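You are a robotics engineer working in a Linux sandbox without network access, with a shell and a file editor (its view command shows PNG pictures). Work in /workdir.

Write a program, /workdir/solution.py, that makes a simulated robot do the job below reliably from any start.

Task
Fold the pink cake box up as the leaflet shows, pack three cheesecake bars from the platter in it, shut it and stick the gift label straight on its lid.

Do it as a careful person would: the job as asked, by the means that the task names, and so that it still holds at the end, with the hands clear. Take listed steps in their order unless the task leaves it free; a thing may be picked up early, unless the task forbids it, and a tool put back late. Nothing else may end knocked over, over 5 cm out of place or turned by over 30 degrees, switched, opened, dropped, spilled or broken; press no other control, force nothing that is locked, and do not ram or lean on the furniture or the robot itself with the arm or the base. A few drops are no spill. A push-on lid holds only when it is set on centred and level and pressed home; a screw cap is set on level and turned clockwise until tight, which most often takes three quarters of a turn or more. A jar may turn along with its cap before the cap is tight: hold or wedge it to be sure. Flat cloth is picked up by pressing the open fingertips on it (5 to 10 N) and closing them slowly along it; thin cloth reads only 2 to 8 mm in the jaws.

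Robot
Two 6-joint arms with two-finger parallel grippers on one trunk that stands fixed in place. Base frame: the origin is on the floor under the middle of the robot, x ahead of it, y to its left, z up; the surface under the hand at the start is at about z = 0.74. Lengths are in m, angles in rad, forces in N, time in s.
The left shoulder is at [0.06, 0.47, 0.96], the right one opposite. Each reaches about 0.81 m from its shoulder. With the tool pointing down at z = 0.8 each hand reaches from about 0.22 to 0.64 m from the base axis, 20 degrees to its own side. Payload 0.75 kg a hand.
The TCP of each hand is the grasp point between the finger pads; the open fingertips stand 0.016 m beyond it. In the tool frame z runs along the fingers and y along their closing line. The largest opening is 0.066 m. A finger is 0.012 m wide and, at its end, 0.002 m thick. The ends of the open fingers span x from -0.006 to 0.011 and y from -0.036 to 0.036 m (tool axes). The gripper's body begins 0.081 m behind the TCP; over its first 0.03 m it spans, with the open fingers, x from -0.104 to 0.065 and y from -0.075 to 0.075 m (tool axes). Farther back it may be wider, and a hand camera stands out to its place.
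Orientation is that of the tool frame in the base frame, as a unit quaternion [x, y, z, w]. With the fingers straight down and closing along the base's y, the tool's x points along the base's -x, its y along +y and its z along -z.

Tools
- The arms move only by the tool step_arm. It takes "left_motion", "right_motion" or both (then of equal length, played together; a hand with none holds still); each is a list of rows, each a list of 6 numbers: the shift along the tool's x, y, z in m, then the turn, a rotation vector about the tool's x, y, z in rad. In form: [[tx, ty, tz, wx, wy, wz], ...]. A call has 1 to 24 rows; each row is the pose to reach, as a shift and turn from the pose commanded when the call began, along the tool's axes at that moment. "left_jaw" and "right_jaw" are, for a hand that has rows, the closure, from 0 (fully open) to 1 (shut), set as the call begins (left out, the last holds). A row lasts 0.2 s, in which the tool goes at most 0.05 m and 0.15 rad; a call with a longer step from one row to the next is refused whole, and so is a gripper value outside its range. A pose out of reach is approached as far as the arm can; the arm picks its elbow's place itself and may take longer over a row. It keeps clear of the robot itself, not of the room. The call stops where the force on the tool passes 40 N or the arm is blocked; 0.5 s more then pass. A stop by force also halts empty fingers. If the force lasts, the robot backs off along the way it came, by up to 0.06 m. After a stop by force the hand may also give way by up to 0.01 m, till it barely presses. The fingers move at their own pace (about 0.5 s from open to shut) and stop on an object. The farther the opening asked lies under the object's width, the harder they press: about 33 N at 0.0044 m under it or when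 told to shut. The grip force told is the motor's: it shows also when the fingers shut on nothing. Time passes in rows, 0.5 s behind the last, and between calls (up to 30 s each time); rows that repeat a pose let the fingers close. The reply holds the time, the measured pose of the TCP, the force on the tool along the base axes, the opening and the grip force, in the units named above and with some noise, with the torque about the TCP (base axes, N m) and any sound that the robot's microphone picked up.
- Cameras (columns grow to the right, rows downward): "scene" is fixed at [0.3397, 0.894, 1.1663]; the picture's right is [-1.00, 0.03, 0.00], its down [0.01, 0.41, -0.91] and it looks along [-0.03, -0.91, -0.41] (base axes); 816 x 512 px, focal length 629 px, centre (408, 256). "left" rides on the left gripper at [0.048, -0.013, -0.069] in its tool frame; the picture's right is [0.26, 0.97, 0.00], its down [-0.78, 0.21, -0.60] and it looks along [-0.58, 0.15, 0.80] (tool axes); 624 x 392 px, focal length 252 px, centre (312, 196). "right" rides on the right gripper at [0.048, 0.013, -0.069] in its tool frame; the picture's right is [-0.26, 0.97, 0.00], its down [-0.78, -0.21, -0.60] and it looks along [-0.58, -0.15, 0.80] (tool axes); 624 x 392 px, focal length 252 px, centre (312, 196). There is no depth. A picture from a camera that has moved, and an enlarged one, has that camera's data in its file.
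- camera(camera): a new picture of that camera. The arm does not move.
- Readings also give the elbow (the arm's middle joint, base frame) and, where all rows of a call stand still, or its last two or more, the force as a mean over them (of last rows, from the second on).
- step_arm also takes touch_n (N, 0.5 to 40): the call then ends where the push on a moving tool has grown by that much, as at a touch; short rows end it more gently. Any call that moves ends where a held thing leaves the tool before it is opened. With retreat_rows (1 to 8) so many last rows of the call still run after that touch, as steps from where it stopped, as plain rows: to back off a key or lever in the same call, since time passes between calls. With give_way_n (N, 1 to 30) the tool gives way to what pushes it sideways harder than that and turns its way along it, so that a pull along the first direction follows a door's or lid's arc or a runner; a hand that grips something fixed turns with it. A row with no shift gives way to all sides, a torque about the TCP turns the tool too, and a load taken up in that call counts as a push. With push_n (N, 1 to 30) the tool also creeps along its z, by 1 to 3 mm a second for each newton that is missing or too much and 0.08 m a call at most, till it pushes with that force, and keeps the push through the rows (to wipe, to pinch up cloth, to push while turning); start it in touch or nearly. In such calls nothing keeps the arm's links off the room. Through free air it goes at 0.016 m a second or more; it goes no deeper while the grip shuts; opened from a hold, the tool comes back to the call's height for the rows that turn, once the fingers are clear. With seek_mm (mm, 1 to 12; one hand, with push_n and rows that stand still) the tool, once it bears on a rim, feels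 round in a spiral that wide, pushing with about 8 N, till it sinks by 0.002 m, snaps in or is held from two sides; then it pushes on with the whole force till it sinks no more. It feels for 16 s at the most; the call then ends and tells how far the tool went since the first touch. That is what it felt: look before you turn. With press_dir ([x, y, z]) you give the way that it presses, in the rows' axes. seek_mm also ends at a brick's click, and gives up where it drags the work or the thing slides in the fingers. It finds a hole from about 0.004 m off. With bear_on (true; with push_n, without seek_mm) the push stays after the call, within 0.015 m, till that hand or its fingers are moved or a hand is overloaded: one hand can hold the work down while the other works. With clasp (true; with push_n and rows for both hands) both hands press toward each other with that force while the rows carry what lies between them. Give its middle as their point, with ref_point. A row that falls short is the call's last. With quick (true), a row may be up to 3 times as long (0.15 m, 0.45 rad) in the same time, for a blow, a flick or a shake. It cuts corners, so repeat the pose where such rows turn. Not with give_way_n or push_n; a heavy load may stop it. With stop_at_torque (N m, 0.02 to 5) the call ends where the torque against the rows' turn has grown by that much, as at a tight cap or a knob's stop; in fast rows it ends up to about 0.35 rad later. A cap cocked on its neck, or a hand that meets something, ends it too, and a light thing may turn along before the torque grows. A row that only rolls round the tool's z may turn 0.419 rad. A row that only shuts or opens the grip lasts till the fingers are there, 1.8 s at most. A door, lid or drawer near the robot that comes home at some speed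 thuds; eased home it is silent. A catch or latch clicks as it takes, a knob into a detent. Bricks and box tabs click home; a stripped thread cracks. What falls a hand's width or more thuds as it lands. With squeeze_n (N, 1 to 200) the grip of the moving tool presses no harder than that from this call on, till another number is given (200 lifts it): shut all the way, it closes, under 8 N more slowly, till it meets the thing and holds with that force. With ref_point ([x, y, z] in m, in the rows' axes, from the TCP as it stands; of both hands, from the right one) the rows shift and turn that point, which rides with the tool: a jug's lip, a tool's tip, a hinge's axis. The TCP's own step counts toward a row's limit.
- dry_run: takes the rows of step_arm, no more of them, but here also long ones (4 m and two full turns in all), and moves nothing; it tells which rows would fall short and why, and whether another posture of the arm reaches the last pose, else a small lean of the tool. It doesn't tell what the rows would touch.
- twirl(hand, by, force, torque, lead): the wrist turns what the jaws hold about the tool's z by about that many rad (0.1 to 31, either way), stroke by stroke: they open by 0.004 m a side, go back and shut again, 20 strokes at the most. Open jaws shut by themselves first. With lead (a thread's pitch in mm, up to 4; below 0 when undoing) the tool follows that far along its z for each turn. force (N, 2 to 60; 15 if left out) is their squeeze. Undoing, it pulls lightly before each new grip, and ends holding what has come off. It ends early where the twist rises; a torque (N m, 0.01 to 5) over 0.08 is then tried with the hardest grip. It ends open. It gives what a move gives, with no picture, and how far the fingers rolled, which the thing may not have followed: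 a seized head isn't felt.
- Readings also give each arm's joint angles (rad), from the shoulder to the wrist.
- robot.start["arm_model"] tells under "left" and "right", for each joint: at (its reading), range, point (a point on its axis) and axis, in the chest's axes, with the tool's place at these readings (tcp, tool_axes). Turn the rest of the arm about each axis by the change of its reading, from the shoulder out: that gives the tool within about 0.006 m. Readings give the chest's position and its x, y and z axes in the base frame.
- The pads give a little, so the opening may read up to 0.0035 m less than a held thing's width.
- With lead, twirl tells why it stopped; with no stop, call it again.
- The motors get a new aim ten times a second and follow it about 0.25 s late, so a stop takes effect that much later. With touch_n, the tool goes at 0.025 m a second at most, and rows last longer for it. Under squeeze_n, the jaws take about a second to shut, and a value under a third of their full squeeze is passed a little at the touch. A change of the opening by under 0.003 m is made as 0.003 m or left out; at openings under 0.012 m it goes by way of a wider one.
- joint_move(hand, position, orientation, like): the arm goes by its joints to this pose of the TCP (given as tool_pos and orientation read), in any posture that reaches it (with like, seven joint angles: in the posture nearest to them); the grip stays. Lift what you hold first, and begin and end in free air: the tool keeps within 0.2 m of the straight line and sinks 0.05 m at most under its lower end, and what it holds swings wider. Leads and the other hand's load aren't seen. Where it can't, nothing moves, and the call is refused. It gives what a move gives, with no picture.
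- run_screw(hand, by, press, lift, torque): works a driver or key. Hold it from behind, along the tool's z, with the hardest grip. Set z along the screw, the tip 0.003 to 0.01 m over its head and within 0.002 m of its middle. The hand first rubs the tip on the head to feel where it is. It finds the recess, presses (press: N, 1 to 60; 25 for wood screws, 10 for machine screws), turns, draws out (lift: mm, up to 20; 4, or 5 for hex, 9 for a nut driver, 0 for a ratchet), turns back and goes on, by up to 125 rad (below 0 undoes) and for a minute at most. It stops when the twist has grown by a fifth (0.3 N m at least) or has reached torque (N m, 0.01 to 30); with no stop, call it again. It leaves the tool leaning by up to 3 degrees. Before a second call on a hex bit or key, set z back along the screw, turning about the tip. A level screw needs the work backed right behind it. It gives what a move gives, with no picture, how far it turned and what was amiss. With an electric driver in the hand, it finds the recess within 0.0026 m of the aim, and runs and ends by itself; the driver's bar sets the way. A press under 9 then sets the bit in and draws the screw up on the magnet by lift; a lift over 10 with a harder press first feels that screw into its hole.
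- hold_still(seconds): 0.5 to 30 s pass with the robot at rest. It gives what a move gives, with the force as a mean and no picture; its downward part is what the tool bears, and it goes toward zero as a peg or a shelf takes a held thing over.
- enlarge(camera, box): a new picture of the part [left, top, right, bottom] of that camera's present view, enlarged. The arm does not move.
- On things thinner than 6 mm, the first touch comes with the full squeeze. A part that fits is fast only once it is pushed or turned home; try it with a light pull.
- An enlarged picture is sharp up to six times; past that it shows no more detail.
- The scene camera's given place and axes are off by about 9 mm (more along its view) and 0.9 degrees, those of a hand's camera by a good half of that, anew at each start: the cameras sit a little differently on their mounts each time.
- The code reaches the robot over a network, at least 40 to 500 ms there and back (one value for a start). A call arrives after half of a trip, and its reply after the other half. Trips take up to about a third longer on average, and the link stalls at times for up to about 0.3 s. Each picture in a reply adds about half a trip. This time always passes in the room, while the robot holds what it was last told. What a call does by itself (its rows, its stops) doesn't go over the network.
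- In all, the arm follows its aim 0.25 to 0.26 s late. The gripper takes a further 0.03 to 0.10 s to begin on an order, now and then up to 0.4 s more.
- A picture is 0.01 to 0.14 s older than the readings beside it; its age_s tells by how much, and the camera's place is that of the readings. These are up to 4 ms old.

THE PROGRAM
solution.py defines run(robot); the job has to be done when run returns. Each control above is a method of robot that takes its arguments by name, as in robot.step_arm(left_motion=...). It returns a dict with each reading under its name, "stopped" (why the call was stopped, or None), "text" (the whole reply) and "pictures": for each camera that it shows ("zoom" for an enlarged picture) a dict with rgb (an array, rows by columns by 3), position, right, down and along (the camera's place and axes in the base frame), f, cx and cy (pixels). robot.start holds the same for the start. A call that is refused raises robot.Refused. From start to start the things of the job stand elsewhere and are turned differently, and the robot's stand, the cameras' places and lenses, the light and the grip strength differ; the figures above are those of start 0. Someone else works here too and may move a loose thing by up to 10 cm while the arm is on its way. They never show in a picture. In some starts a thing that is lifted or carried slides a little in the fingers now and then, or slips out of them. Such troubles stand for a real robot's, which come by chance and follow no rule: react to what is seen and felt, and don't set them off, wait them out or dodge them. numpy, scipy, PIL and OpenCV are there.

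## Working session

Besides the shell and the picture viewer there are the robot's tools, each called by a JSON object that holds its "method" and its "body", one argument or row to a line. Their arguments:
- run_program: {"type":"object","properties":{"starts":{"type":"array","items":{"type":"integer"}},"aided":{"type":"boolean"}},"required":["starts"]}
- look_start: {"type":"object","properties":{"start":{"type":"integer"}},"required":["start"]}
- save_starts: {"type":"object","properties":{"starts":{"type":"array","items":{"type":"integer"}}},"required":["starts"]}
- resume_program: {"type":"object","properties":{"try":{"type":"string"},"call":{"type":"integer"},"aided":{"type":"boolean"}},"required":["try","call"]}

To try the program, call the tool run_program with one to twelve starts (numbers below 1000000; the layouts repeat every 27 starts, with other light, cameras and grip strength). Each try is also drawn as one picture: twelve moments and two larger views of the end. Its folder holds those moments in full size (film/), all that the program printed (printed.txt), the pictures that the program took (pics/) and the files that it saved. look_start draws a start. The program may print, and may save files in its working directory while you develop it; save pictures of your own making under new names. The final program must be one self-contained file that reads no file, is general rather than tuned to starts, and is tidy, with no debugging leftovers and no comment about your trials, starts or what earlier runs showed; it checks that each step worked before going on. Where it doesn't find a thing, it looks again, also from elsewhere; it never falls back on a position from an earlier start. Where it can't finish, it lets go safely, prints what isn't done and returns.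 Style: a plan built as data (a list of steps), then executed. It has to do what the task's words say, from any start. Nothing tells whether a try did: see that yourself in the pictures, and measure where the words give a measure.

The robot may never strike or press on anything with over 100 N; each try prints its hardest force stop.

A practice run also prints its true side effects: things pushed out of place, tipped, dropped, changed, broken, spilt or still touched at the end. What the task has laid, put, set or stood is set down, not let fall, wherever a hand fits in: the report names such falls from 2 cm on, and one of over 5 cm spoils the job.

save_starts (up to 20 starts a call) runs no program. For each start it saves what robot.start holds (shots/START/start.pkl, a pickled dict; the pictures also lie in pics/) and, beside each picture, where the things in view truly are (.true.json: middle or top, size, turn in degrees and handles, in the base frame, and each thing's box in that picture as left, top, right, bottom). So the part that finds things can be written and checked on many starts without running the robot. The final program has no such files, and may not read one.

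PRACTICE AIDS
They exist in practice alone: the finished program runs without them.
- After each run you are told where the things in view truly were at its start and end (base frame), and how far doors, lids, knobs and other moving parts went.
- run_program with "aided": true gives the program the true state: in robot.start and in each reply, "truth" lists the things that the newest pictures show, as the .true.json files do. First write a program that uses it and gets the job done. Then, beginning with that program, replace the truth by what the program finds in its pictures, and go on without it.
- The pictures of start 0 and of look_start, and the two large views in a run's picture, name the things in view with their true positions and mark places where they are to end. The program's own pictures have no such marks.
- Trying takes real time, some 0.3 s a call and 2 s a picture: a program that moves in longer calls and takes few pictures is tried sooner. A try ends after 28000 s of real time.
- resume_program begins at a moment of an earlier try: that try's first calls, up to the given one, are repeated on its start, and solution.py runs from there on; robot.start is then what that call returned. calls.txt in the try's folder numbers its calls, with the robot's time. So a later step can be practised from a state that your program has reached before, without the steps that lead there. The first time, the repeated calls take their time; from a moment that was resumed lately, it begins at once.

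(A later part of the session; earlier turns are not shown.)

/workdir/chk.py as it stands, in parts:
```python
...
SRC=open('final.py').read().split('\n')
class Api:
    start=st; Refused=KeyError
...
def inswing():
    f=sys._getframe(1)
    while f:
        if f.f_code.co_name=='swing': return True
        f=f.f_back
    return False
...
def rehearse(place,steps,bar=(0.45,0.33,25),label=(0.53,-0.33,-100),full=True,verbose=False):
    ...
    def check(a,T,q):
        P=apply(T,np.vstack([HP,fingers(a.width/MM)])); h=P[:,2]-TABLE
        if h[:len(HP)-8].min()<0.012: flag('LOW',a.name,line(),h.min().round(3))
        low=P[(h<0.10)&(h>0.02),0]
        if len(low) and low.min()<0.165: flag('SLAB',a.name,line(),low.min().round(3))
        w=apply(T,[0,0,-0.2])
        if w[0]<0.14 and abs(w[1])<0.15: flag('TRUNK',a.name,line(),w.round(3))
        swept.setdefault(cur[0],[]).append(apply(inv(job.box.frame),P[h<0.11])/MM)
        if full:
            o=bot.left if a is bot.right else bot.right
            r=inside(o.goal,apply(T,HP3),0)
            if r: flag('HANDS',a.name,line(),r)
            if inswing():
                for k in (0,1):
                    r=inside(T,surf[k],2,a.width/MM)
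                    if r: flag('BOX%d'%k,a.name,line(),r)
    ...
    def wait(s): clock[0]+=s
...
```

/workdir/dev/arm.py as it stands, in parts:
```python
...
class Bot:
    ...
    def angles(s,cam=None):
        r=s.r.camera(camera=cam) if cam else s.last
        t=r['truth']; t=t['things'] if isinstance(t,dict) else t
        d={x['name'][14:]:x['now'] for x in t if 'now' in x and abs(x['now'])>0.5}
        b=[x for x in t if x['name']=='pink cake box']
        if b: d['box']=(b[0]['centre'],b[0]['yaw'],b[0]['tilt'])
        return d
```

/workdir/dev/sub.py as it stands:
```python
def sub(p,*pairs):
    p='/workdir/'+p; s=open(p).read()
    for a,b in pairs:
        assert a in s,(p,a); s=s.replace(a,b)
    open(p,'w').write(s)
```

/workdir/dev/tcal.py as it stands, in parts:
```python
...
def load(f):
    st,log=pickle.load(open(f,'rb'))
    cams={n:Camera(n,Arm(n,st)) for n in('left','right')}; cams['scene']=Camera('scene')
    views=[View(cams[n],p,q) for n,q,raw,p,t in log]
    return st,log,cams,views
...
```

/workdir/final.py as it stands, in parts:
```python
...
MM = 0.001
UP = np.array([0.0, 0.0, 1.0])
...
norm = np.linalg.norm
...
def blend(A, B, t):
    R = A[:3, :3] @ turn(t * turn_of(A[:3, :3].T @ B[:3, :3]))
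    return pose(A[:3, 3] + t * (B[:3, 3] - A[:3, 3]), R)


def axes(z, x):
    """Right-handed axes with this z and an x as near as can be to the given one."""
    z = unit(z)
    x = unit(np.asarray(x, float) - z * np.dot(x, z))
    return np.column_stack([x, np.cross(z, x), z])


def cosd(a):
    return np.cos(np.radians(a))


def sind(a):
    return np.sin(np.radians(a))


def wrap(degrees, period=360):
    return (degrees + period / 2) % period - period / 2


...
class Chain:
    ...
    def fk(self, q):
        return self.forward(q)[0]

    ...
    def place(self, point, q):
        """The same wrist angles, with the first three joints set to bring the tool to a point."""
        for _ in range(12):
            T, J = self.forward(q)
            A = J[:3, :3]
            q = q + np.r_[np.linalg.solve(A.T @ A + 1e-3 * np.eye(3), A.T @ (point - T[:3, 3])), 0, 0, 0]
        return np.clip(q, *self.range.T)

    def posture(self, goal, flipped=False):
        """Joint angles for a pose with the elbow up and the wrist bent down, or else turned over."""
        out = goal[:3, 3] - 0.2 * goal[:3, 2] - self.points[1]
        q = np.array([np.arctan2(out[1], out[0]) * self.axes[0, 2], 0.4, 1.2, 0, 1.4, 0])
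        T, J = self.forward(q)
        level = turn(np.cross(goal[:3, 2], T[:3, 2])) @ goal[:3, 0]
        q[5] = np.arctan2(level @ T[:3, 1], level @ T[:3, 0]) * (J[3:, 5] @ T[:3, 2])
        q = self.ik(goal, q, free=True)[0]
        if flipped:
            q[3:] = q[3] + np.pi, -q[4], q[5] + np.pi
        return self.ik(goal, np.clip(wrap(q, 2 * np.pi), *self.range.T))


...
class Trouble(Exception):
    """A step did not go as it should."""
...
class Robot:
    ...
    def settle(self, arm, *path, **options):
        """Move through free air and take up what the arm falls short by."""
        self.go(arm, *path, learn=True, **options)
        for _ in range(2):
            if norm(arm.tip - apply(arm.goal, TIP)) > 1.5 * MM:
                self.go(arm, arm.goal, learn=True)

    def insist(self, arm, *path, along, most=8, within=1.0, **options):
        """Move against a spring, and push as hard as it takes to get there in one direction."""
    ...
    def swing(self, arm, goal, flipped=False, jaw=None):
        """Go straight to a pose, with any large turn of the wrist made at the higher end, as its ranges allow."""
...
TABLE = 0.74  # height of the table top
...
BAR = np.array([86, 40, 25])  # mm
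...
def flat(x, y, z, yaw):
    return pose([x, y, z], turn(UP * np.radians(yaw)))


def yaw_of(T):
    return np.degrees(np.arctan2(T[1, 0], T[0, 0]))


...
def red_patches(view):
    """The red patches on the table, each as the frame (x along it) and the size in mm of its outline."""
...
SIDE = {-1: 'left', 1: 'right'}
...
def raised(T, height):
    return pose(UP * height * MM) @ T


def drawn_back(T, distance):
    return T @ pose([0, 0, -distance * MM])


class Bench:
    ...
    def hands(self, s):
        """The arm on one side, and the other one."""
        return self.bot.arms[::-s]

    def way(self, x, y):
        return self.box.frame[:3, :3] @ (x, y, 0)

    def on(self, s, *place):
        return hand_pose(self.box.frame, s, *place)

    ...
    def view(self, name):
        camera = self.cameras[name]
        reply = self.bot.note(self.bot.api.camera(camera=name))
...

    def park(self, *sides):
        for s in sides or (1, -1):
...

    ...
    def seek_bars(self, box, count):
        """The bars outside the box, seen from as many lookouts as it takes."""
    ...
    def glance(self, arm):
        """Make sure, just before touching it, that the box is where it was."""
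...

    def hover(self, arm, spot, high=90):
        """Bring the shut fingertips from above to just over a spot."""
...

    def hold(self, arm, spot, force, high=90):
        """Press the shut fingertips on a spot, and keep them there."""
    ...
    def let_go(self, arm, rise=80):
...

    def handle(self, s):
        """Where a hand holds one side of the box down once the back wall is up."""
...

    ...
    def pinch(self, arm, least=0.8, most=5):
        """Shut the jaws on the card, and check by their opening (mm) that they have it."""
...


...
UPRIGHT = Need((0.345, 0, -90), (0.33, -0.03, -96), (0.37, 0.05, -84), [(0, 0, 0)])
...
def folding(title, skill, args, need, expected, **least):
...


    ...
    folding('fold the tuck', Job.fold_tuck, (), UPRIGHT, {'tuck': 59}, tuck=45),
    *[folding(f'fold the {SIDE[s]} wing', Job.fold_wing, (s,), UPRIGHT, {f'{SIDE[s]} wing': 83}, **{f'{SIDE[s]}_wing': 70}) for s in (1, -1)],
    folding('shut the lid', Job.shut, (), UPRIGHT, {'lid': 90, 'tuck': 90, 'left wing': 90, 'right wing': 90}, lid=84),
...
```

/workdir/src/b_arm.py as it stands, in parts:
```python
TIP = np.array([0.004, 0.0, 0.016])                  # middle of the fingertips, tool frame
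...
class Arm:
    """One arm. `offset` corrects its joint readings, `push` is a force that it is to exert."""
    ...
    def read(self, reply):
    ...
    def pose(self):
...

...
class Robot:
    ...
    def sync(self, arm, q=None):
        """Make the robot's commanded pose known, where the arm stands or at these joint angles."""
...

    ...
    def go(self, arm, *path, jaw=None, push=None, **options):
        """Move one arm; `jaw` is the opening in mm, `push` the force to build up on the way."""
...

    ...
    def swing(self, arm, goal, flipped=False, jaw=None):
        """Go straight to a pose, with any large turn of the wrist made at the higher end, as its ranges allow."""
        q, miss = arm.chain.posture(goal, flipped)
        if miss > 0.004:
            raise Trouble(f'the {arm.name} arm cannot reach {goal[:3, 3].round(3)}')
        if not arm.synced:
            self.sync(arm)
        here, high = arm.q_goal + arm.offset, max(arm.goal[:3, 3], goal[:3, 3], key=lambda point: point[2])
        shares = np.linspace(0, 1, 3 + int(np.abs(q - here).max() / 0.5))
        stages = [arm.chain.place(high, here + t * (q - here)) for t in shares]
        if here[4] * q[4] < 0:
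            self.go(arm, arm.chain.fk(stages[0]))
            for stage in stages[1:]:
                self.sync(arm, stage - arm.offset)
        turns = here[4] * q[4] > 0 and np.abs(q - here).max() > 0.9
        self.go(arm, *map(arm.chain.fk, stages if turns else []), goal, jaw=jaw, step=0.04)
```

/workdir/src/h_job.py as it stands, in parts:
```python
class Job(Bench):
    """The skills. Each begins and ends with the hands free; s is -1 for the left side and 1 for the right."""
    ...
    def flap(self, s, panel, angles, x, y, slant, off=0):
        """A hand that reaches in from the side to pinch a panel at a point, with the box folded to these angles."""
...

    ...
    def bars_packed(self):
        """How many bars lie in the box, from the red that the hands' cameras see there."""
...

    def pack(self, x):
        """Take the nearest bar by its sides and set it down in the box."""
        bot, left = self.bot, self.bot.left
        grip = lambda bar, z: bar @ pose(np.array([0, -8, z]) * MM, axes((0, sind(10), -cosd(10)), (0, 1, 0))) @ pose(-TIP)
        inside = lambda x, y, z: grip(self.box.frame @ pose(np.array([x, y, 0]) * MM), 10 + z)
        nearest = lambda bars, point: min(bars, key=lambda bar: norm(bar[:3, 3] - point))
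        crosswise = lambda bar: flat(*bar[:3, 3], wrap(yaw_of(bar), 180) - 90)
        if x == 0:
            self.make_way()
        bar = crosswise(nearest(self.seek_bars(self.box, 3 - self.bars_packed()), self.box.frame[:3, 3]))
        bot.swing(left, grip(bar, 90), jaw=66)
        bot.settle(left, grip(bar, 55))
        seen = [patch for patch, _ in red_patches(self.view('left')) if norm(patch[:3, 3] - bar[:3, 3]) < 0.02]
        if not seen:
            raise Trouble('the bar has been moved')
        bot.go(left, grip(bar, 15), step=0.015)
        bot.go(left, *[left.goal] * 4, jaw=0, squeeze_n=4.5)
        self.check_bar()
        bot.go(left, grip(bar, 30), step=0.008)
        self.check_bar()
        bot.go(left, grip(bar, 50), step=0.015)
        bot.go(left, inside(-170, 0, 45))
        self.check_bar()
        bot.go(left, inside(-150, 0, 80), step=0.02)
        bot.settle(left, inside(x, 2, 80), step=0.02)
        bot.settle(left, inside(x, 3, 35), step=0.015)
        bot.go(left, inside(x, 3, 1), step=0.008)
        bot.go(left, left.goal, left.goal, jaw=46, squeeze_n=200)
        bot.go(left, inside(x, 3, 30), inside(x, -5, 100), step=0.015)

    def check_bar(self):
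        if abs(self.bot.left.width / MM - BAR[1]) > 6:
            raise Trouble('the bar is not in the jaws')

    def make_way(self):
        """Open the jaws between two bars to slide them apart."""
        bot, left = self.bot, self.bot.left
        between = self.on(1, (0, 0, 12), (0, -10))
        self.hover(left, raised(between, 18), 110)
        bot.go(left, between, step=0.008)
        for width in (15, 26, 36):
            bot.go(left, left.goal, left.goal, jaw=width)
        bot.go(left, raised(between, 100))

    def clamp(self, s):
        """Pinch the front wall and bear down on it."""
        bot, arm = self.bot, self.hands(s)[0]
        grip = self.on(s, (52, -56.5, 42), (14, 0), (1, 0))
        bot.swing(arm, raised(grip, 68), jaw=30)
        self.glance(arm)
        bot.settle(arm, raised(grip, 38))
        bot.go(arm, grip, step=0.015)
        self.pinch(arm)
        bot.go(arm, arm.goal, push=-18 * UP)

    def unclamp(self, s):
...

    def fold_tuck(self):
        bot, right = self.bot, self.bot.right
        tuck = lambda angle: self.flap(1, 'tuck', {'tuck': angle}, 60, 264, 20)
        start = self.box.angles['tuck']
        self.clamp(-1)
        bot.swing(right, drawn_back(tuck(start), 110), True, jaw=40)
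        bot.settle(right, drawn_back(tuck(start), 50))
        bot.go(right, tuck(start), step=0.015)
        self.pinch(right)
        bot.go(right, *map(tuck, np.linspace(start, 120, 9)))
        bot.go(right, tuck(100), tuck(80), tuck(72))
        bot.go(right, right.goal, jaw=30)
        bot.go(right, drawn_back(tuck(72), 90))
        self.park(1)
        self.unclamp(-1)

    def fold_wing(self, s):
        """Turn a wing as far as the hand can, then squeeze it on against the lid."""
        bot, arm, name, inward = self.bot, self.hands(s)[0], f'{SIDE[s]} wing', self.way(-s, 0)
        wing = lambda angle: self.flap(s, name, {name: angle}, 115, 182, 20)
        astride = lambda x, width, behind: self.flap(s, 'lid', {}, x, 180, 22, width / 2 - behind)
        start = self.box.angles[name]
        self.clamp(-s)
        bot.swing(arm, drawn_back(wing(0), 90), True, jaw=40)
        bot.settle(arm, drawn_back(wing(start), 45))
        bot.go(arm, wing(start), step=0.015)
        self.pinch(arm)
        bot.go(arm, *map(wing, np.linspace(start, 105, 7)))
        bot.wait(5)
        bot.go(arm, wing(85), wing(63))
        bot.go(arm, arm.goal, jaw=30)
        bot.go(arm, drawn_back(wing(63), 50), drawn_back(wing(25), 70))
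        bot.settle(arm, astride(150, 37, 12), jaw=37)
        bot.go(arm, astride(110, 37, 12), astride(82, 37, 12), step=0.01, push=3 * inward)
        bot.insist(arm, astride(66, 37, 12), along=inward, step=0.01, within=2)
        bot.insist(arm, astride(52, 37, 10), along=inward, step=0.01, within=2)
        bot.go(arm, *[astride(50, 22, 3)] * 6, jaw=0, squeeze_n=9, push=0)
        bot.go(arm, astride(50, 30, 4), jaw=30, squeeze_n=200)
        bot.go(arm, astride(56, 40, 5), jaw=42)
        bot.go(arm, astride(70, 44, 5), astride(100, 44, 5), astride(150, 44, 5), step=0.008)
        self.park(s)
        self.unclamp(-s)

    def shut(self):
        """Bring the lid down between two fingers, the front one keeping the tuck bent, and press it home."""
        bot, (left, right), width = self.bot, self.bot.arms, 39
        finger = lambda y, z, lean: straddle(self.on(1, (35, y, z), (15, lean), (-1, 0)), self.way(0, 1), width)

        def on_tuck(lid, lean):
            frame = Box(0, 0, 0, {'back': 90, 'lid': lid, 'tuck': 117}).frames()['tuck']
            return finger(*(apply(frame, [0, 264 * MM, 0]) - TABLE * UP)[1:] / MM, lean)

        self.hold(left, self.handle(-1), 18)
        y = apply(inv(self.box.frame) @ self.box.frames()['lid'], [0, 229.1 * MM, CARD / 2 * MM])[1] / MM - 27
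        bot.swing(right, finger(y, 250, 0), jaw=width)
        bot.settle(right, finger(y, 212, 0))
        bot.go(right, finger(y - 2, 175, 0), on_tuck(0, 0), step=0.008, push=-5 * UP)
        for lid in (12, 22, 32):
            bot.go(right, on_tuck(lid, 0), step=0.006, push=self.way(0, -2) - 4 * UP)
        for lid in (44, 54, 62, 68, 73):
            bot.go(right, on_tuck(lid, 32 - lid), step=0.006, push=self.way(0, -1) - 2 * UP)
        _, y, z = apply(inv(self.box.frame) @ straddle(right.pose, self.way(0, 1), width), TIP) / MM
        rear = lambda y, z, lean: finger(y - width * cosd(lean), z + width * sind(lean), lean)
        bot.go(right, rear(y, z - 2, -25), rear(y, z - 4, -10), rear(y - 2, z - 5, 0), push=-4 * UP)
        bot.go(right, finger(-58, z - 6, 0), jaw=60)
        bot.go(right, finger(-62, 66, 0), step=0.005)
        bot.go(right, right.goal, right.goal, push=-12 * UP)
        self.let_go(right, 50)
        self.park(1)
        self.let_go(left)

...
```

```bash
cd /workdir; python3 - <<'EOF'
import sys; sys.path.insert(0,'dev')
from sub import sub
p='src/b_arm.py'; s=open(p).read()
old=s[s.index("        here, high = "):]
new='''        here, start, end = arm.q_goal + arm.offset, arm.goal[:3, 3], goal[:3, 3]
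        high = start if start[2] > end[2] else end
        if here[4] * q[4] < 0:
            self.go(arm, *map(arm.chain.fk, arm.chain.stages(start, here, high, here)))
            for stage in arm.chain.stages(high, here, high, q):
                self.sync(arm, stage - arm.offset)
            legs = [(high, q, end, q)]
        elif np.abs(q - here)[3:].max() > 0.9:
            legs = [(start, here, high, here), (high, here, high, q), (high, q, end, q)]
        else:
            legs = [(start, here, end, q)]
        path = [arm.chain.fk(stage) for leg in legs for stage in arm.chain.stages(*leg)]
        self.go(arm, *path[:-1], goal, jaw=jaw, step=0.04)
'''
sub(p,(old,new))
sub('src/a_kin.py',('''    def posture(self''','''    def stages(self, start, q_start, end, q_end):
        """Joint angles that take the tool along a line while the wrist goes evenly from one posture to another."""
        count = int(np.ceil(max(norm(end - start) / 0.08, np.abs(q_end - q_start)[3:].max() / 0.5) - 1e-6))
        return [self.place(start + t * (end - start), q_start + t * (q_end - q_start)) for t in np.linspace(0, 1, count + 1)[1:]]

    def posture(self'''))
sub('src/b_arm.py',("            self.go(arm, *map(arm.chain.fk, arm.chain.stages(start, here, high, here)))\n","            self.go(arm, arm.goal, *map(arm.chain.fk, arm.chain.stages(start, here, high, here)), step=0.04)\n"))
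s=open('src/h_job.py').read()
old=s[s.index("    def clamp(self"):s.index("    def fold_tuck")]
sub('src/h_job.py',(old,'''    def hold_front(self, s):
        self.hold(self.hands(s)[0], self.on(s, (58, -57.5, 65), (35, -15), (0, -1)), 24)

'''),("self.clamp(","self.hold_front("),("self.unclamp(-1)","self.let_go(bot.left, 35)"),("self.unclamp(-s)","self.let_go(other, 35)"),
("bot, arm, name, inward = self.bot, self.hands(s)[0], f'{SIDE[s]} wing'","bot, (arm, other), name, inward = self.bot, self.hands(s), f'{SIDE[s]} wing'"),
("(0, 0, 12), (0, -10))","(0, -8, 12), (0, -10))"))
EOF
cat src/[a-i]_*.py > final.py; time python3 chk.py all 5 6 7 11 15 17 18 19 20 21 22| cut -c1-150
python3 - <<'EOF'
import pickle
from final import *
st=pickle.load(open('shots/5/start.pkl','rb')); L=Arm('left',st)
grip = lambda bar, z: bar @ pose(np.array([0, -8, z]) * MM, axes((0, sind(10), -cosd(10)), (0, 1, 0))) @ pose(-TIP)
for x,y in ((0.345,0),(0.28,0.3),(0.28,0.6),(0.45,0.45),(0.6,0.3),(0.63,0.45),(0.55,0.61)):
    print(x,y,[(yaw,round(L.chain.posture(grip(flat(x,y,TABLE,yaw),15))[0][5],1),int(L.chain.posture(grip(flat(x,y,TABLE,yaw),15))[1]*1000)) for yaw in range(-270,90,45)])
EOF
```

```text
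5 fold the back wall 86 s 41 calls
6 fold the left back ear 65 s 28 calls
7 fold the right back ear 65 s 28 calls
11 crease the left wall 63 s 22 calls
15 pack bar 1 37 s 17 calls
17 pack bar 3 50 s 24 calls
     BOX0 left seek_bars: self.bot.swing(self.bot.left, hand_pose(AHEAD, -1, *place),  ['cam']
     BOX1 left seek_bars: self.bot.swing(self.bot.left, hand_pose(AHEAD, -1, *place),  ['cam']
18 fold the tuck 50 s 28 calls
     SINGULAR left hover: self.bot.settle(arm, raised(spot, 12)) [ 1.02  0.29  2.13  0.9   0.14 -2.91]
     UNREACH left hover: self.bot.settle(arm, raised(spot, 12)) [0.288 0.058 0.817] 0.022 [ 1.02  0.33  2.14  1.26  0.11 -3.05]
     SINGULAR left hold: bot.go(arm, raised(spot, 2)) [1.02 0.36 2.14 1.53 0.11 2.74]
     SINGULAR left hold: bot.go(arm, arm.goal, arm.goal, push=-force * UP) [1.02 0.36 2.14 1.53 0.11 2.74]
     STRETCH right park: self.bot.swing(arm, goal, jaw=0) [ 0.34 -0.17  2.88 -0.77 -1.17 -0.99]
     SINGULAR left let_go: self.bot.go(arm, arm.goal, push=0) [1.02 0.36 2.14 1.53 0.11 2.74]
     UNREACH left let_go: self.bot.go(arm, raised(arm.goal, rise)) [0.288 0.058 0.825] 0.014 [1.02 0.31 2.13 1.08 0.12 3.05]
19 fold the right wing 68 s 36 calls
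     SINGULAR left hover: self.bot.settle(arm, raised(spot, 12)) [ 1.02  0.29  2.13  0.9   0.14 -2.91]
     UNREACH left hover: self.bot.settle(arm, raised(spot, 12)) [0.288 0.058 0.817] 0.022 [ 1.02  0.33  2.14  1.26  0.11 -3.05]
     SINGULAR left hold: bot.go(arm, raised(spot, 2)) [1.02 0.36 2.14 1.53 0.11 2.74]
     SINGULAR left hold: bot.go(arm, arm.goal, arm.goal, push=-force * UP) [1.02 0.36 2.14 1.53 0.11 2.74]
     SINGULAR left let_go: self.bot.go(arm, arm.goal, push=0) [1.02 0.36 2.14 1.53 0.11 2.74]
     UNREACH left let_go: self.bot.go(arm, raised(arm.goal, rise)) [0.288 0.058 0.825] 0.014 [1.02 0.31 2.13 1.08 0.12 3.05]
20 fold the left wing 68 s 36 calls
     SINGULAR right hover: self.bot.settle(arm, raised(spot, 12)) [ 1.02  0.29  2.13  0.9   0.14 -2.91]
     UNREACH right hover: self.bot.settle(arm, raised(spot, 12)) [ 0.288 -0.058  0.817] 0.022 [ 1.02  0.33  2.14  1.26  0.11 -3.05]
     SINGULAR right hold: bot.go(arm, raised(spot, 2)) [1.02 0.36 2.14 1.53 0.11 2.74]
     SINGULAR right hold: bot.go(arm, arm.goal, arm.goal, push=-force * UP) [1.02 0.36 2.14 1.53 0.11 2.74]
     SINGULAR right let_go: self.bot.go(arm, arm.goal, push=0) [1.02 0.36 2.14 1.53 0.11 2.74]
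     UNREACH right let_go: self.bot.go(arm, raised(arm.goal, rise)) [ 0.288 -0.058  0.825] 0.014 [1.02 0.31 2.13 1.08 0.12 3.05]
21 shut the lid 49 s 25 calls
     BOX0 right park: self.bot.swing(arm, goal, jaw=0) ['rail']
22 stick the label on 77 s 37 calls
0.345 0 [(-270, np.float64(0.9), 0), (-225, np.float64(1.6), 0), (-180, np.float64(2.5), 0), (-135, np.float64(-2.8), 0), (-90, np.float64(-1.9), 0), (-45, np.float64(-1.2), 0), (0, np.float64(-0.5), 0), (45, np.float64(0.2), 0)]
0.28 0.3 [(-270, np.float64(0.4), 0), (-225, np.float64(1.0), 0), (-180, np.float64(1.7), 0), (-135, np.float64(2.9), 0), (-90, np.float64(-2.0), 0), (-45, np.float64(-1.2), 0), (0, np.float64(-0.6), 0), (45, np.float64(-0.1), 0)]
0.28 0.6 [(-270, np.float64(-0.4), 0), (-225, np.float64(0.2), 0), (-180, np.float64(0.7), 0), (-135, np.float64(1.3), 0), (-90, np.float64(2.1), 0), (-45, np.float64(-2.6), 0), (0, np.float64(-1.5), 0), (45, np.float64(-0.9), 0)]
0.45 0.45 [(-270, np.float64(0.0), 0), (-225, np.float64(0.7), 0), (-180, np.float64(1.3), 0), (-135, np.float64(2.1), 0), (-90, np.float64(-3.1), 0), (-45, np.float64(-2.0), 0), (0, np.float64(-1.2), 0), (45, np.float64(-0.6), 0)]
0.6 0.3 [(-270, np.float64(0.3), 141), (-225, np.float64(1.0), 0), (-180, np.float64(1.7), 0), (-135, np.float64(2.6), 0), (-90, np.float64(-2.8), 0), (-45, np.float64(-1.9), 0), (0, np.float64(-1.1), 0), (45, np.float64(-0.5), 137)]
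0.63 0.45 [(-270, np.float64(0.0), 142), (-225, np.float64(0.8), 43), (-180, np.float64(1.5), 0), (-135, np.float64(2.2), 0), (-90, np.float64(-3.1), 4), (-45, np.float64(-2.2), 0), (0, np.float64(-1.4), 0), (45, np.float64(-0.7), 136)]
0.55 0.61 [(-270, np.float64(-0.2), 0), (-225, np.float64(0.4), 0), (-180, np.float64(1.1), 0), (-135, np.float64(1.9), 0), (-90, np.float64(2.8), 0), (-45, np.float64(-2.5), 0), (0, np.float64(-1.6), 0), (45, np.float64(-0.9), 0)]
real	0m19.094s
user	0m18.687s
sys	0m0.240s
```

```bash
cd /workdir; python3 - <<'EOF'
import sys; sys.path.insert(0,'dev')
from sub import sub
s=open('src/h_job.py').read()
old=s[s.index("    def pack(self"):s.index("    def shut(self")]
new='''    def pack(self, x):
        """Take the nearest bar by its sides and set it down in the box."""
        bot, left = self.bot, self.bot.left
        grip = lambda bar, z: bar @ pose(np.array([0, -8, z]) * MM, axes((0, sind(10), -cosd(10)), (0, 1, 0))) @ pose(-TIP)
        inside = lambda x, y, z: grip(self.box.frame @ pose(np.array([x, y, 0]) * MM), 10 + z)

        def awkwardness(bar):
            q, miss = left.chain.posture(grip(bar, 15))
            return 1000 * miss + 9 * (abs(q[5]) > 2.7) + q[5]

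        if x == 0:
            self.make_way()
        bar = min(self.seek_bars(self.box, 3 - self.bars_packed()), key=lambda bar: norm(bar[:2, 3] - self.box.place[:2]))
        bar = min((bar @ flat(0, 0, 0, yaw) for yaw in (90, -90)), key=awkwardness)
        bot.swing(left, grip(bar, 90), jaw=66)
        bot.settle(left, grip(bar, 55))
        if all(norm(patch[:3, 3] - bar[:3, 3]) > 0.02 for patch, _ in red_patches(self.view('left'))):
            raise Trouble('the bar has been moved')
        bot.go(left, grip(bar, 15), step=0.015)
        bot.go(left, *[left.goal] * 4, jaw=0, squeeze_n=4.5)
        self.check_bar()
        bot.go(left, grip(bar, 30), step=0.008)
        self.check_bar()
        beside = self.box.frame @ pose([-0.19, 0, 0])
        roll = np.degrees(left.chain.posture(inside(-190, 0, 45))[0][5] - left.q[5])
        sweep = roll + wrap(yaw_of(beside) - yaw_of(bar) - roll)
        bot.go(left, grip(bar, 55), step=0.015)
        bot.go(left, *[grip(flat(*blend(bar, beside, t)[:3, 3], yaw_of(bar) + t * sweep), 55) for t in np.linspace(0, 1, 7)[1:]])
        self.check_bar()
        bot.go(left, inside(-150, 0, 80), step=0.02)
        bot.settle(left, inside(x, 2, 80), step=0.02)
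        bot.settle(left, inside(x, 3, 35), step=0.015)
        bot.go(left, inside(x, 3, 1), step=0.008)
        bot.go(left, left.goal, left.goal, jaw=46, squeeze_n=200)
        bot.go(left, inside(x, 3, 30), inside(x, -5, 90), inside(-120, -30, 110), step=0.015)

    def check_bar(self):
        if abs(self.bot.left.width / MM - BAR[1]) > 6:
            raise Trouble('the bar is not in the jaws')

    def make_way(self):
        """Open the jaws between two bars to slide them apart."""
        bot, left = self.bot, self.bot.left
        between = self.on(1, (0, -8, 12), (0, -10))
        self.hover(left, raised(between, 18), 100)
        bot.go(left, between, step=0.008)
        for width in (15, 26, 36):
            bot.go(left, left.goal, left.goal, jaw=width)
        bot.go(left, raised(between, 85), self.on(1, (-120, -35, 120), (0, -10)))

    def fold_tuck(self):
        bot, (left, right) = self.bot, self.bot.arms
        tuck = lambda angle: self.flap(1, 'tuck', {'tuck': angle}, 60, 264, 20)
        start = self.box.angles['tuck']
        self.hold(left, self.handle(-1), 22)
        bot.swing(right, drawn_back(tuck(start), 90), True, jaw=40)
        bot.settle(right, drawn_back(tuck(start), 50))
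        bot.go(right, tuck(start), step=0.015)
        self.pinch(right)
        bot.go(right, *map(tuck, np.linspace(start, 120, 9)))
        bot.go(right, tuck(100), tuck(80), tuck(72))
        bot.go(right, right.goal, jaw=30)
        bot.go(right, drawn_back(tuck(72), 90))
        self.park(1)
        self.let_go(left, 40)

    def fold_wing(self, s):
        """A wing has to be turned some way before it can be squeezed against the lid."""
        (self.turn_wing if self.box.angles[f'{SIDE[s]} wing'] < 42 else self.squeeze_wing)(s)

    def turn_wing(self, s):
        bot, (arm, other), name = self.bot, self.hands(s), f'{SIDE[s]} wing'
        wing = lambda angle: self.flap(s, name, {name: angle}, 115, 182, 20)
        start = self.box.angles[name]
        self.hold(other, self.handle(-s), 24)
        bot.swing(arm, drawn_back(wing(0), 90), True, jaw=40)
        bot.settle(arm, drawn_back(wing(start), 45))
        bot.go(arm, wing(start), step=0.015)
        self.pinch(arm)
        bot.go(arm, *map(wing, np.linspace(start, 108, 7)))
        bot.wait(5)
        bot.go(arm, wing(85), wing(63))
        bot.go(arm, arm.goal, jaw=30)
        bot.go(arm, drawn_back(wing(63), 50), drawn_back(wing(35), 70))
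        self.park(s)
        self.let_go(other, 40)

    def squeeze_wing(self, s):
        """With the front wall clamped, push the wing on with one finger and squeeze it toward the other, behind the lid."""
        bot, (arm, other), inward = self.bot, self.hands(s), self.way(-s, 0)
        clamp = lambda x, y, z: self.on(-s, (x, y, z), (10, 0), (1, 0))
        astride = lambda x, width, behind: self.flap(s, 'lid', {}, x, 180, 22, width / 2 - behind)
        bot.swing(other, clamp(70, -85, 100), jaw=30)
        self.glance(other)
        bot.settle(other, clamp(35, -56.5, 78))
        bot.go(other, clamp(35, -56.5, 42), step=0.015)
        self.pinch(other)
        bot.go(other, other.goal, push=-24 * UP)
        bot.swing(arm, astride(190, 37, 12), True, jaw=37)
        bot.settle(arm, astride(150, 37, 12))
        bot.go(arm, astride(110, 37, 12), astride(82, 37, 12), step=0.01, push=3 * inward)
        bot.insist(arm, astride(66, 37, 12), along=inward, step=0.01, within=2)
        bot.insist(arm, astride(52, 37, 10), along=inward, step=0.01, within=2)
        bot.go(arm, *[astride(50, 22, 3)] * 6, jaw=0, squeeze_n=9, push=0)
        bot.go(arm, astride(50, 30, 4), jaw=30, squeeze_n=200)
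        bot.go(arm, astride(56, 40, 5), jaw=42)
        bot.go(arm, astride(70, 44, 5), astride(100, 44, 5), astride(150, 44, 5), step=0.008)
        self.park(s)
        bot.go(other, other.goal, push=0)
        bot.go(other, other.goal, jaw=30)
        bot.go(other, clamp(35, -56.5, 76), clamp(70, -85, 100))

'''
sub('src/h_job.py',(old,new))
sub('src/i_plan.py',("""    *[folding(f'fold the {SIDE[s]} wing', Job.fold_wing""","""    *[folding(f'turn the {SIDE[s]} wing', Job.fold_wing, (s,), UPRIGHT, {f'{SIDE[s]} wing': 54}, **{f'{SIDE[s]}_wing': 42}) for s in (1, -1)],
    *[folding(f'fold the {SIDE[s]} wing', Job.fold_wing"""))
sub('chk.py',("            if inswing():\n","            if inswing() or ALL:\n"),("class Api:","import os; ALL=os.environ.get('ALL')\nclass Api:"),("a.width/MM)\n                    if r:","None if ALL else a.width/MM)\n                    if r:"))
EOF
cat src/[a-i]_*.py > final.py; ALL=1 python3 chk.py all | cut -c1-150
```

```text
1 raise the front wall 22 s 12 calls
2 raise the front wall more 22 s 12 calls
     BOX1 right rock: bot.go(arm, tipped(start, 66, -2)) ['fing']
     BOX1 right rock: bot.go(arm, arm.goal, arm.goal, push=-press * UP) ['fing']
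     BOX1 right rock: bot.go(arm, *[arm.goal] * 6, jaw=0, squeeze_n=12) ['fing']
     BOX1 right rock: bot.go(arm, *[tipped(pivot, width, a) for a in np.linspace(a ['fing']
3 raise the left end 26 s 12 calls
4 raise the right end 26 s 12 calls
5 fold the back wall 86 s 41 calls
     BOX0 right seesaw: bot.go(right, finger(-97, 25), finger(-102, 5), step=0.008,  ['fing']
     BOX1 right seesaw: bot.go(right, finger(-97, 25), finger(-102, 5), step=0.008,  ['fing']
     BOX1 left seesaw: bot.go(left, raised(grip, -5), step=0.015) ['fing']
     BOX1 left seesaw: bot.go(left, grip) ['fing']
     BOX1 left seesaw: self.pinch(left) ['fing']
     BOX1 left fold_back_wall: bot.go(left, ear(45), step=0.01) ['fing']
     BOX1 left fold_back_wall: bot.go(left, *map(ear, np.linspace(start, 140, 9)), push=-6  ['rail']
     BOX0 left fold_back_wall: bot.go(left, *map(ear, np.linspace(start, 140, 9)), push=-6  ['cam']
     BOX1 right fold_back_wall: bot.go(right, finger(60, 40, 90)) ['fing']
     BOX1 right fold_back_wall: bot.settle(right, raised(behind(136), 15)) ['rail', 'cam', 'mount', 'body', 'fing']
     BOX1 right fold_back_wall: bot.go(right, behind(136), behind(140)) ['rail', 'cam', 'mount', 'body', 'fing']
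     BOX0 left fold_back_wall: bot.go(left, left.goal, left.goal, jaw=36, push=0) ['rail']
     BOX1 left fold_back_wall: bot.go(left, left.goal, left.goal, jaw=36, push=0) ['rail']
     BOX1 right fold_back_wall: bot.go(right, behind(147), behind(154), step=0.005, push=-12 ['rail', 'cam', 'body', 'fing']
     BOX1 right fold_back_wall: bot.go(right, behind(147), behind(138), step=0.005, push=-3  ['rail', 'cam', 'body', 'fing']
     BOX0 left fold_back_wall: bot.go(left, *[left.goal] * 5, jaw=0, push=-4 * UP) ['rail']
     BOX1 left fold_back_wall: bot.go(left, *[left.goal] * 5, jaw=0, push=-4 * UP) ['rail']
     BOX1 right fold_back_wall: bot.go(right, raised(behind(138), 20), finger(60, 40, 90), f ['rail', 'cam', 'mount', 'body', 'fing']
     BOX1 left fold_back_wall: bot.go(left, ear(130), ear(120), ear(108), self.back_ear(-1, ['rail']
     BOX0 left fold_back_wall: bot.go(left, ear(130), ear(120), ear(108), self.back_ear(-1, ['cam']
     BOX0 left fold_back_wall: bot.go(left, left.goal, left.goal, jaw=30, push=0) ['cam']
     BOX1 left fold_back_wall: bot.go(left, left.goal, left.goal, jaw=30, push=0) ['cam']
6 fold the left back ear 65 s 28 calls
     BOX0 left take_back_ear: bot.go(arm, grip, step=0.015) ['cam']
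     BOX1 left take_back_ear: bot.go(arm, grip, step=0.015) ['cam']
     BOX0 left take_back_ear: self.pinch(arm) ['cam']
     BOX1 left take_back_ear: self.pinch(arm) ['cam']
     BOX0 left fold_back_ear: bot.go(arm, *map(ear, np.linspace(max(self.box.angles[f'{SID ['cam']
     BOX1 left fold_back_ear: bot.go(arm, *map(ear, np.linspace(max(self.box.angles[f'{SID ['cam']
     BOX0 left fold_back_ear: bot.go(arm, ear(120), ear(100), ear(92)) ['rail']
     BOX1 left fold_back_ear: bot.go(arm, ear(120), ear(100), ear(92)) ['rail']
     BOX0 left fold_back_ear: bot.go(arm, arm.goal, arm.goal, jaw=24) ['cam']
     BOX1 left fold_back_ear: bot.go(arm, arm.goal, arm.goal, jaw=24) ['cam']
7 fold the right back ear 65 s 28 calls
     BOX0 right take_back_ear: bot.go(arm, grip, step=0.015) ['cam']
     BOX1 right take_back_ear: bot.go(arm, grip, step=0.015) ['cam']
     BOX0 right take_back_ear: self.pinch(arm) ['cam']
     BOX1 right take_back_ear: self.pinch(arm) ['cam']
     BOX0 right fold_back_ear: bot.go(arm, *map(ear, np.linspace(max(self.box.angles[f'{SID ['cam']
     BOX1 right fold_back_ear: bot.go(arm, *map(ear, np.linspace(max(self.box.angles[f'{SID ['cam']
     BOX0 right fold_back_ear: bot.go(arm, ear(120), ear(100), ear(92)) ['rail']
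     BOX1 right fold_back_ear: bot.go(arm, ear(120), ear(100), ear(92)) ['rail']
8 fold the front wall 50 s 12 calls
9 fold the left front ear 52 s 16 calls
10 fold the right front ear 52 s 16 calls
11 crease the left wall 63 s 22 calls
     BOX1 left crease_side: bot.go(arm, *[finger(x, z, 40) for x, z in ((219, 9), (211,  ['rail']
     BOX0 left crease_side: bot.go(arm, *[finger(x, z, 40) for x, z in ((219, 9), (211,  ['cam']
     BOX0 left crease_side: bot.go(arm, *[wall(angle, 0, 70, 40) for angle in range(10,  ['cam']
     BOX1 left crease_side: bot.go(arm, *[wall(angle, 0, 70, 40) for angle in range(10,  ['cam']
     BOX0 left crease_side: bot.settle(arm, wall(48, 15)) ['cam']
     BOX1 left crease_side: bot.settle(arm, wall(48, 15)) ['cam', 'fing']
     BOX0 left crease_side: bot.go(arm, wall(56, 15), wall(65, 15), jaw=20) ['cam']
     BOX1 left crease_side: bot.go(arm, wall(56, 15), wall(65, 15), jaw=20) ['cam', 'fing']
     BOX0 left crease_side: bot.go(arm, *[wall(70, 15)] * 4, jaw=0, squeeze_n=200) ['cam']
     BOX1 left crease_side: bot.go(arm, *[wall(70, 15)] * 4, jaw=0, squeeze_n=200) ['cam', 'fing']
     BOX0 left crease_side: bot.go(arm, wall(60, 0), wall(55, -10), wall(45, -20), wall( ['cam']
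     BOX1 left crease_side: bot.go(arm, wall(60, 0), wall(55, -10), wall(45, -20), wall( ['cam', 'fing']
     BOX0 left crease_side: bot.go(arm, wall(36, -22), wall(44, -15)) ['cam']
     BOX1 left crease_side: bot.go(arm, wall(36, -22), wall(44, -15)) ['cam', 'fing']
     BOX0 left crease_side: bot.go(arm, arm.goal, arm.goal, jaw=30) ['cam']
     BOX1 left crease_side: bot.go(arm, arm.goal, arm.goal, jaw=30) ['cam', 'fing']
     BOX0 left crease_side: bot.go(arm, wall(44, -15, beyond=80)) ['cam']
     BOX1 left crease_side: bot.go(arm, wall(44, -15, beyond=80)) ['cam']
12 latch the left wall 107 s 58 calls
     BOX0 left latch_side: bot.go(arm, finger(150, 46, 33, 64), finger(125, 42, 33, 64) ['fing']
     BOX0 left latch_side: bot.go(arm, finger(110, 44, 33, 64), step=0.008) ['fing']
     BOX0 left latch_side: bot.go(arm, finger(110, 46, 35, 50)) ['fing']
     BOX0 left latch_side: bot.go(arm, arm.goal, jaw=50) ['fing']
     BOX0 left latch_side: bot.insist(arm, finger(97, z, lean, 50), along=inward, step= ['fing']
     BOX1 left latch_side: bot.insist(arm, finger(97, z, lean, 50), along=inward, step= ['cam']
     BOX0 left latch_side: bot.go(arm, finger(96, z, 2, width)) ['cam']
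     BOX1 left latch_side: bot.go(arm, finger(96, z, 2, width)) ['cam']
     BOX0 left latch_side: bot.insist(arm, arm.goal, arm.goal, jaw=width, along=inward) ['cam']
     BOX1 left latch_side: bot.insist(arm, arm.goal, arm.goal, jaw=width, along=inward) ['cam']
     HANDS left latch_side: bot.go(arm, finger(95, 28, 2, 23), push=0, step=0.005) ['cam']
     BOX0 left latch_side: bot.go(arm, finger(95, 28, 2, 23), push=0, step=0.005) ['rail', 'cam']
     BOX1 left latch_side: bot.go(arm, finger(95, 28, 2, 23), push=0, step=0.005) ['cam', 'fing']
     HANDS left latch_side: bot.go(arm, finger(90.3, 28, 1, 0), jaw=12) ['cam']
     BOX0 left latch_side: bot.go(arm, finger(90.3, 28, 1, 0), jaw=12) ['rail', 'cam', 'fing']
     BOX1 left latch_side: bot.go(arm, finger(90.3, 28, 1, 0), jaw=12) ['cam', 'fing']
     HANDS left latch_side: self.pinch(arm, 6, 11) ['cam']
     BOX0 left latch_side: self.pinch(arm, 6, 11) ['rail', 'cam', 'fing']
     BOX1 left latch_side: self.pinch(arm, 6, 11) ['cam', 'fing']
     HANDS left latch_side: bot.go(arm, arm.goal, arm.goal, jaw=0, squeeze_n=13) ['cam']
     BOX0 left latch_side: bot.go(arm, arm.goal, arm.goal, jaw=0, squeeze_n=13) ['rail', 'cam', 'fing']
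     BOX1 left latch_side: bot.go(arm, arm.goal, arm.goal, jaw=0, squeeze_n=13) ['cam', 'fing']
     HANDS left latch_side: bot.go(arm, finger(90.3, z, 1, 0), step=0.002) ['cam']
     BOX0 left latch_side: bot.go(arm, finger(90.3, z, 1, 0), step=0.002) ['rail', 'cam', 'fing']
     BOX1 left latch_side: bot.go(arm, finger(90.3, z, 1, 0), step=0.002) ['cam', 'fing']
     HANDS left latch_side: bot.go(arm, finger(90.3, self.where(arm)[2], 2, 0)) ['cam']
     BOX0 left latch_side: bot.go(arm, finger(90.3, self.where(arm)[2], 2, 0)) ['rail', 'cam', 'body', 'fing']
     BOX1 left latch_side: bot.go(arm, finger(90.3, self.where(arm)[2], 2, 0)) ['cam', 'fing']
     HANDS left latch_side: bot.go(arm, arm.goal, jaw=30, squeeze_n=200) ['cam']
     BOX0 left latch_side: bot.go(arm, arm.goal, jaw=30, squeeze_n=200) ['rail', 'cam', 'body', 'fing']
     BOX1 left latch_side: bot.go(arm, arm.goal, jaw=30, squeeze_n=200) ['cam', 'fing']
     BOX0 left latch_side: bot.go(arm, raised(arm.goal, 80)) ['rail', 'cam', 'fing']
     BOX1 left latch_side: bot.go(arm, raised(arm.goal, 80)) ['cam']
     BOX0 left park: self.bot.swing(arm, goal, jaw=0) ['cam']
     BOX1 left park: self.bot.swing(arm, goal, jaw=0) ['cam']
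13 crease the right wall 63 s 22 calls
     BOX1 right crease_side: bot.go(arm, *[finger(x, z, 40) for x, z in ((219, 9), (211,  ['rail']
     BOX0 right crease_side: bot.go(arm, *[finger(x, z, 40) for x, z in ((219, 9), (211,  ['cam']
     BOX0 right crease_side: bot.go(arm, *[wall(angle, 0, 70, 40) for angle in range(10,  ['cam']
     BOX1 right crease_side: bot.go(arm, *[wall(angle, 0, 70, 40) for angle in range(10,  ['cam']
     BOX0 right crease_side: bot.settle(arm, wall(48, 15)) ['cam']
     BOX1 right crease_side: bot.settle(arm, wall(48, 15)) ['cam', 'fing']
     BOX0 right crease_side: bot.go(arm, wall(56, 15), wall(65, 15), jaw=20) ['cam']
     BOX1 right crease_side: bot.go(arm, wall(56, 15), wall(65, 15), jaw=20) ['cam', 'fing']
     BOX0 right crease_side: bot.go(arm, *[wall(70, 15)] * 4, jaw=0, squeeze_n=200) ['cam']
     BOX1 right crease_side: bot.go(arm, *[wall(70, 15)] * 4, jaw=0, squeeze_n=200) ['cam', 'fing']
     BOX0 right crease_side: bot.go(arm, wall(60, 0), wall(55, -10), wall(45, -20), wall( ['cam']
     BOX1 right crease_side: bot.go(arm, wall(60, 0), wall(55, -10), wall(45, -20), wall( ['cam', 'fing']
     BOX0 right crease_side: bot.go(arm, wall(36, -22), wall(44, -15)) ['cam']
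     BOX1 right crease_side: bot.go(arm, wall(36, -22), wall(44, -15)) ['cam', 'fing']
     BOX0 right crease_side: bot.go(arm, arm.goal, arm.goal, jaw=30) ['cam']
     BOX1 right crease_side: bot.go(arm, arm.goal, arm.goal, jaw=30) ['cam', 'fing']
     BOX0 right crease_side: bot.go(arm, wall(44, -15, beyond=80)) ['cam']
     BOX1 right crease_side: bot.go(arm, wall(44, -15, beyond=80)) ['cam']
14 latch the right wall 107 s 58 calls
     BOX0 right latch_side: bot.go(arm, finger(150, 46, 33, 64), finger(125, 42, 33, 64) ['fing']
     BOX0 right latch_side: bot.go(arm, finger(110, 44, 33, 64), step=0.008) ['fing']
     BOX0 right latch_side: bot.go(arm, finger(110, 46, 35, 50)) ['fing']
     BOX0 right latch_side: bot.go(arm, arm.goal, jaw=50) ['fing']
     BOX0 right latch_side: bot.insist(arm, finger(97, z, lean, 50), along=inward, step= ['fing']
     BOX1 right latch_side: bot.insist(arm, finger(97, z, lean, 50), along=inward, step= ['cam']
     BOX0 right latch_side: bot.go(arm, finger(96, z, 2, width)) ['cam']
     BOX1 right latch_side: bot.go(arm, finger(96, z, 2, width)) ['cam']
     BOX0 right latch_side: bot.insist(arm, arm.goal, arm.goal, jaw=width, along=inward) ['cam']
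     BOX1 right latch_side: bot.insist(arm, arm.goal, arm.goal, jaw=width, along=inward) ['cam']
     HANDS right latch_side: bot.go(arm, finger(95, 28, 2, 23), push=0, step=0.005) ['cam']
     BOX0 right latch_side: bot.go(arm, finger(95, 28, 2, 23), push=0, step=0.005) ['rail', 'cam']
     BOX1 right latch_side: bot.go(arm, finger(95, 28, 2, 23), push=0, step=0.005) ['cam', 'fing']
     HANDS right latch_side: bot.go(arm, finger(90.3, 28, 1, 0), jaw=12) ['cam']
     BOX0 right latch_side: bot.go(arm, finger(90.3, 28, 1, 0), jaw=12) ['rail', 'cam', 'fing']
     BOX1 right latch_side: bot.go(arm, finger(90.3, 28, 1, 0), jaw=12) ['cam', 'fing']
     HANDS right latch_side: self.pinch(arm, 6, 11) ['cam']
     BOX0 right latch_side: self.pinch(arm, 6, 11) ['rail', 'cam', 'fing']
     BOX1 right latch_side: self.pinch(arm, 6, 11) ['cam', 'fing']
     HANDS right latch_side: bot.go(arm, arm.goal, arm.goal, jaw=0, squeeze_n=13) ['cam']
     BOX0 right latch_side: bot.go(arm, arm.goal, arm.goal, jaw=0, squeeze_n=13) ['rail', 'cam', 'fing']
     BOX1 right latch_side: bot.go(arm, arm.goal, arm.goal, jaw=0, squeeze_n=13) ['cam', 'fing']
     HANDS right latch_side: bot.go(arm, finger(90.3, z, 1, 0), step=0.002) ['cam']
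     BOX0 right latch_side: bot.go(arm, finger(90.3, z, 1, 0), step=0.002) ['rail', 'cam', 'fing']
     BOX1 right latch_side: bot.go(arm, finger(90.3, z, 1, 0), step=0.002) ['cam', 'fing']
     HANDS right latch_side: bot.go(arm, finger(90.3, self.where(arm)[2], 2, 0)) ['cam']
     BOX0 right latch_side: bot.go(arm, finger(90.3, self.where(arm)[2], 2, 0)) ['rail', 'cam', 'body', 'fing']
     BOX1 right latch_side: bot.go(arm, finger(90.3, self.where(arm)[2], 2, 0)) ['cam', 'fing']
     HANDS right latch_side: bot.go(arm, arm.goal, jaw=30, squeeze_n=200) ['cam']
     BOX0 right latch_side: bot.go(arm, arm.goal, jaw=30, squeeze_n=200) ['rail', 'cam', 'body', 'fing']
     BOX1 right latch_side: bot.go(arm, arm.goal, jaw=30, squeeze_n=200) ['cam', 'fing']
     BOX0 right latch_side: bot.go(arm, raised(arm.goal, 80)) ['rail', 'cam', 'fing']
     BOX1 right latch_side: bot.go(arm, raised(arm.goal, 80)) ['cam']
     BOX0 right park: self.bot.swing(arm, goal, jaw=0) ['cam']
     BOX1 right park: self.bot.swing(arm, goal, jaw=0) ['cam']
15 pack bar 1 38 s 17 calls
16 pack bar 2 39 s 17 calls
17 pack bar 3 52 s 24 calls
18 fold the tuck 57 s 28 calls
     STRETCH right park: self.bot.swing(arm, goal, jaw=0) [ 0.34 -0.17  2.88 -0.77 -1.17 -0.99]
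19 turn the right wing 60 s 27 calls
     STRETCH right park: self.bot.swing(arm, goal, jaw=0) [ 0.62 -0.25  2.86 -0.35 -0.84  0.15]
20 turn the left wing 60 s 27 calls
     STRETCH left park: self.bot.swing(arm, goal, jaw=0) [ 0.62 -0.25  2.86 -0.35 -0.84  0.15]
21 fold the right wing 60 s 31 calls
     BOX0 right squeeze_wing: bot.insist(arm, astride(66, 37, 12), along=inward, step=0.01 ['fing']
     BOX0 right squeeze_wing: bot.insist(arm, astride(52, 37, 10), along=inward, step=0.01 ['fing']
     BOX1 right squeeze_wing: bot.insist(arm, astride(52, 37, 10), along=inward, step=0.01 ['fing']
     BOX0 right squeeze_wing: bot.go(arm, *[astride(50, 22, 3)] * 6, jaw=0, squeeze_n=9, p ['fing']
     BOX1 right squeeze_wing: bot.go(arm, *[astride(50, 22, 3)] * 6, jaw=0, squeeze_n=9, p ['fing']
     BOX0 right squeeze_wing: bot.go(arm, astride(50, 30, 4), jaw=30, squeeze_n=200) ['fing']
     BOX1 right squeeze_wing: bot.go(arm, astride(50, 30, 4), jaw=30, squeeze_n=200) ['fing']
     BOX0 right squeeze_wing: bot.go(arm, astride(56, 40, 5), jaw=42) ['fing']
     BOX1 right squeeze_wing: bot.go(arm, astride(56, 40, 5), jaw=42) ['fing']
     BOX0 right squeeze_wing: bot.go(arm, astride(70, 44, 5), astride(100, 44, 5), astride ['fing']
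22 fold the left wing 60 s 31 calls
     BOX0 left squeeze_wing: bot.insist(arm, astride(66, 37, 12), along=inward, step=0.01 ['fing']
     BOX0 left squeeze_wing: bot.insist(arm, astride(52, 37, 10), along=inward, step=0.01 ['fing']
     BOX1 left squeeze_wing: bot.insist(arm, astride(52, 37, 10), along=inward, step=0.01 ['fing']
     BOX0 left squeeze_wing: bot.go(arm, *[astride(50, 22, 3)] * 6, jaw=0, squeeze_n=9, p ['fing']
     BOX1 left squeeze_wing: bot.go(arm, *[astride(50, 22, 3)] * 6, jaw=0, squeeze_n=9, p ['fing']
     BOX0 left squeeze_wing: bot.go(arm, astride(50, 30, 4), jaw=30, squeeze_n=200) ['fing']
     BOX1 left squeeze_wing: bot.go(arm, astride(50, 30, 4), jaw=30, squeeze_n=200) ['fing']
     BOX0 left squeeze_wing: bot.go(arm, astride(56, 40, 5), jaw=42) ['fing']
     BOX1 left squeeze_wing: bot.go(arm, astride(56, 40, 5), jaw=42) ['fing']
     BOX0 left squeeze_wing: bot.go(arm, astride(70, 44, 5), astride(100, 44, 5), astride ['fing']
23 shut the lid 49 s 25 calls
     BOX0 right shut: bot.go(right, finger(y - 2, 175, 0), on_tuck(0, 0), step=0.0 ['fing']
     BOX0 right shut: bot.go(right, on_tuck(lid, 0), step=0.006, push=self.way(0,  ['fing']
     BOX0 right shut: bot.go(right, on_tuck(lid, 32 - lid), step=0.006, push=self. ['rail', 'fing']
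     BOX0 right let_go: self.bot.go(arm, raised(arm.goal, rise)) ['rail']
     BOX0 right park: self.bot.swing(arm, goal, jaw=0) ['rail']
24 stick the label on 77 s 37 calls
```

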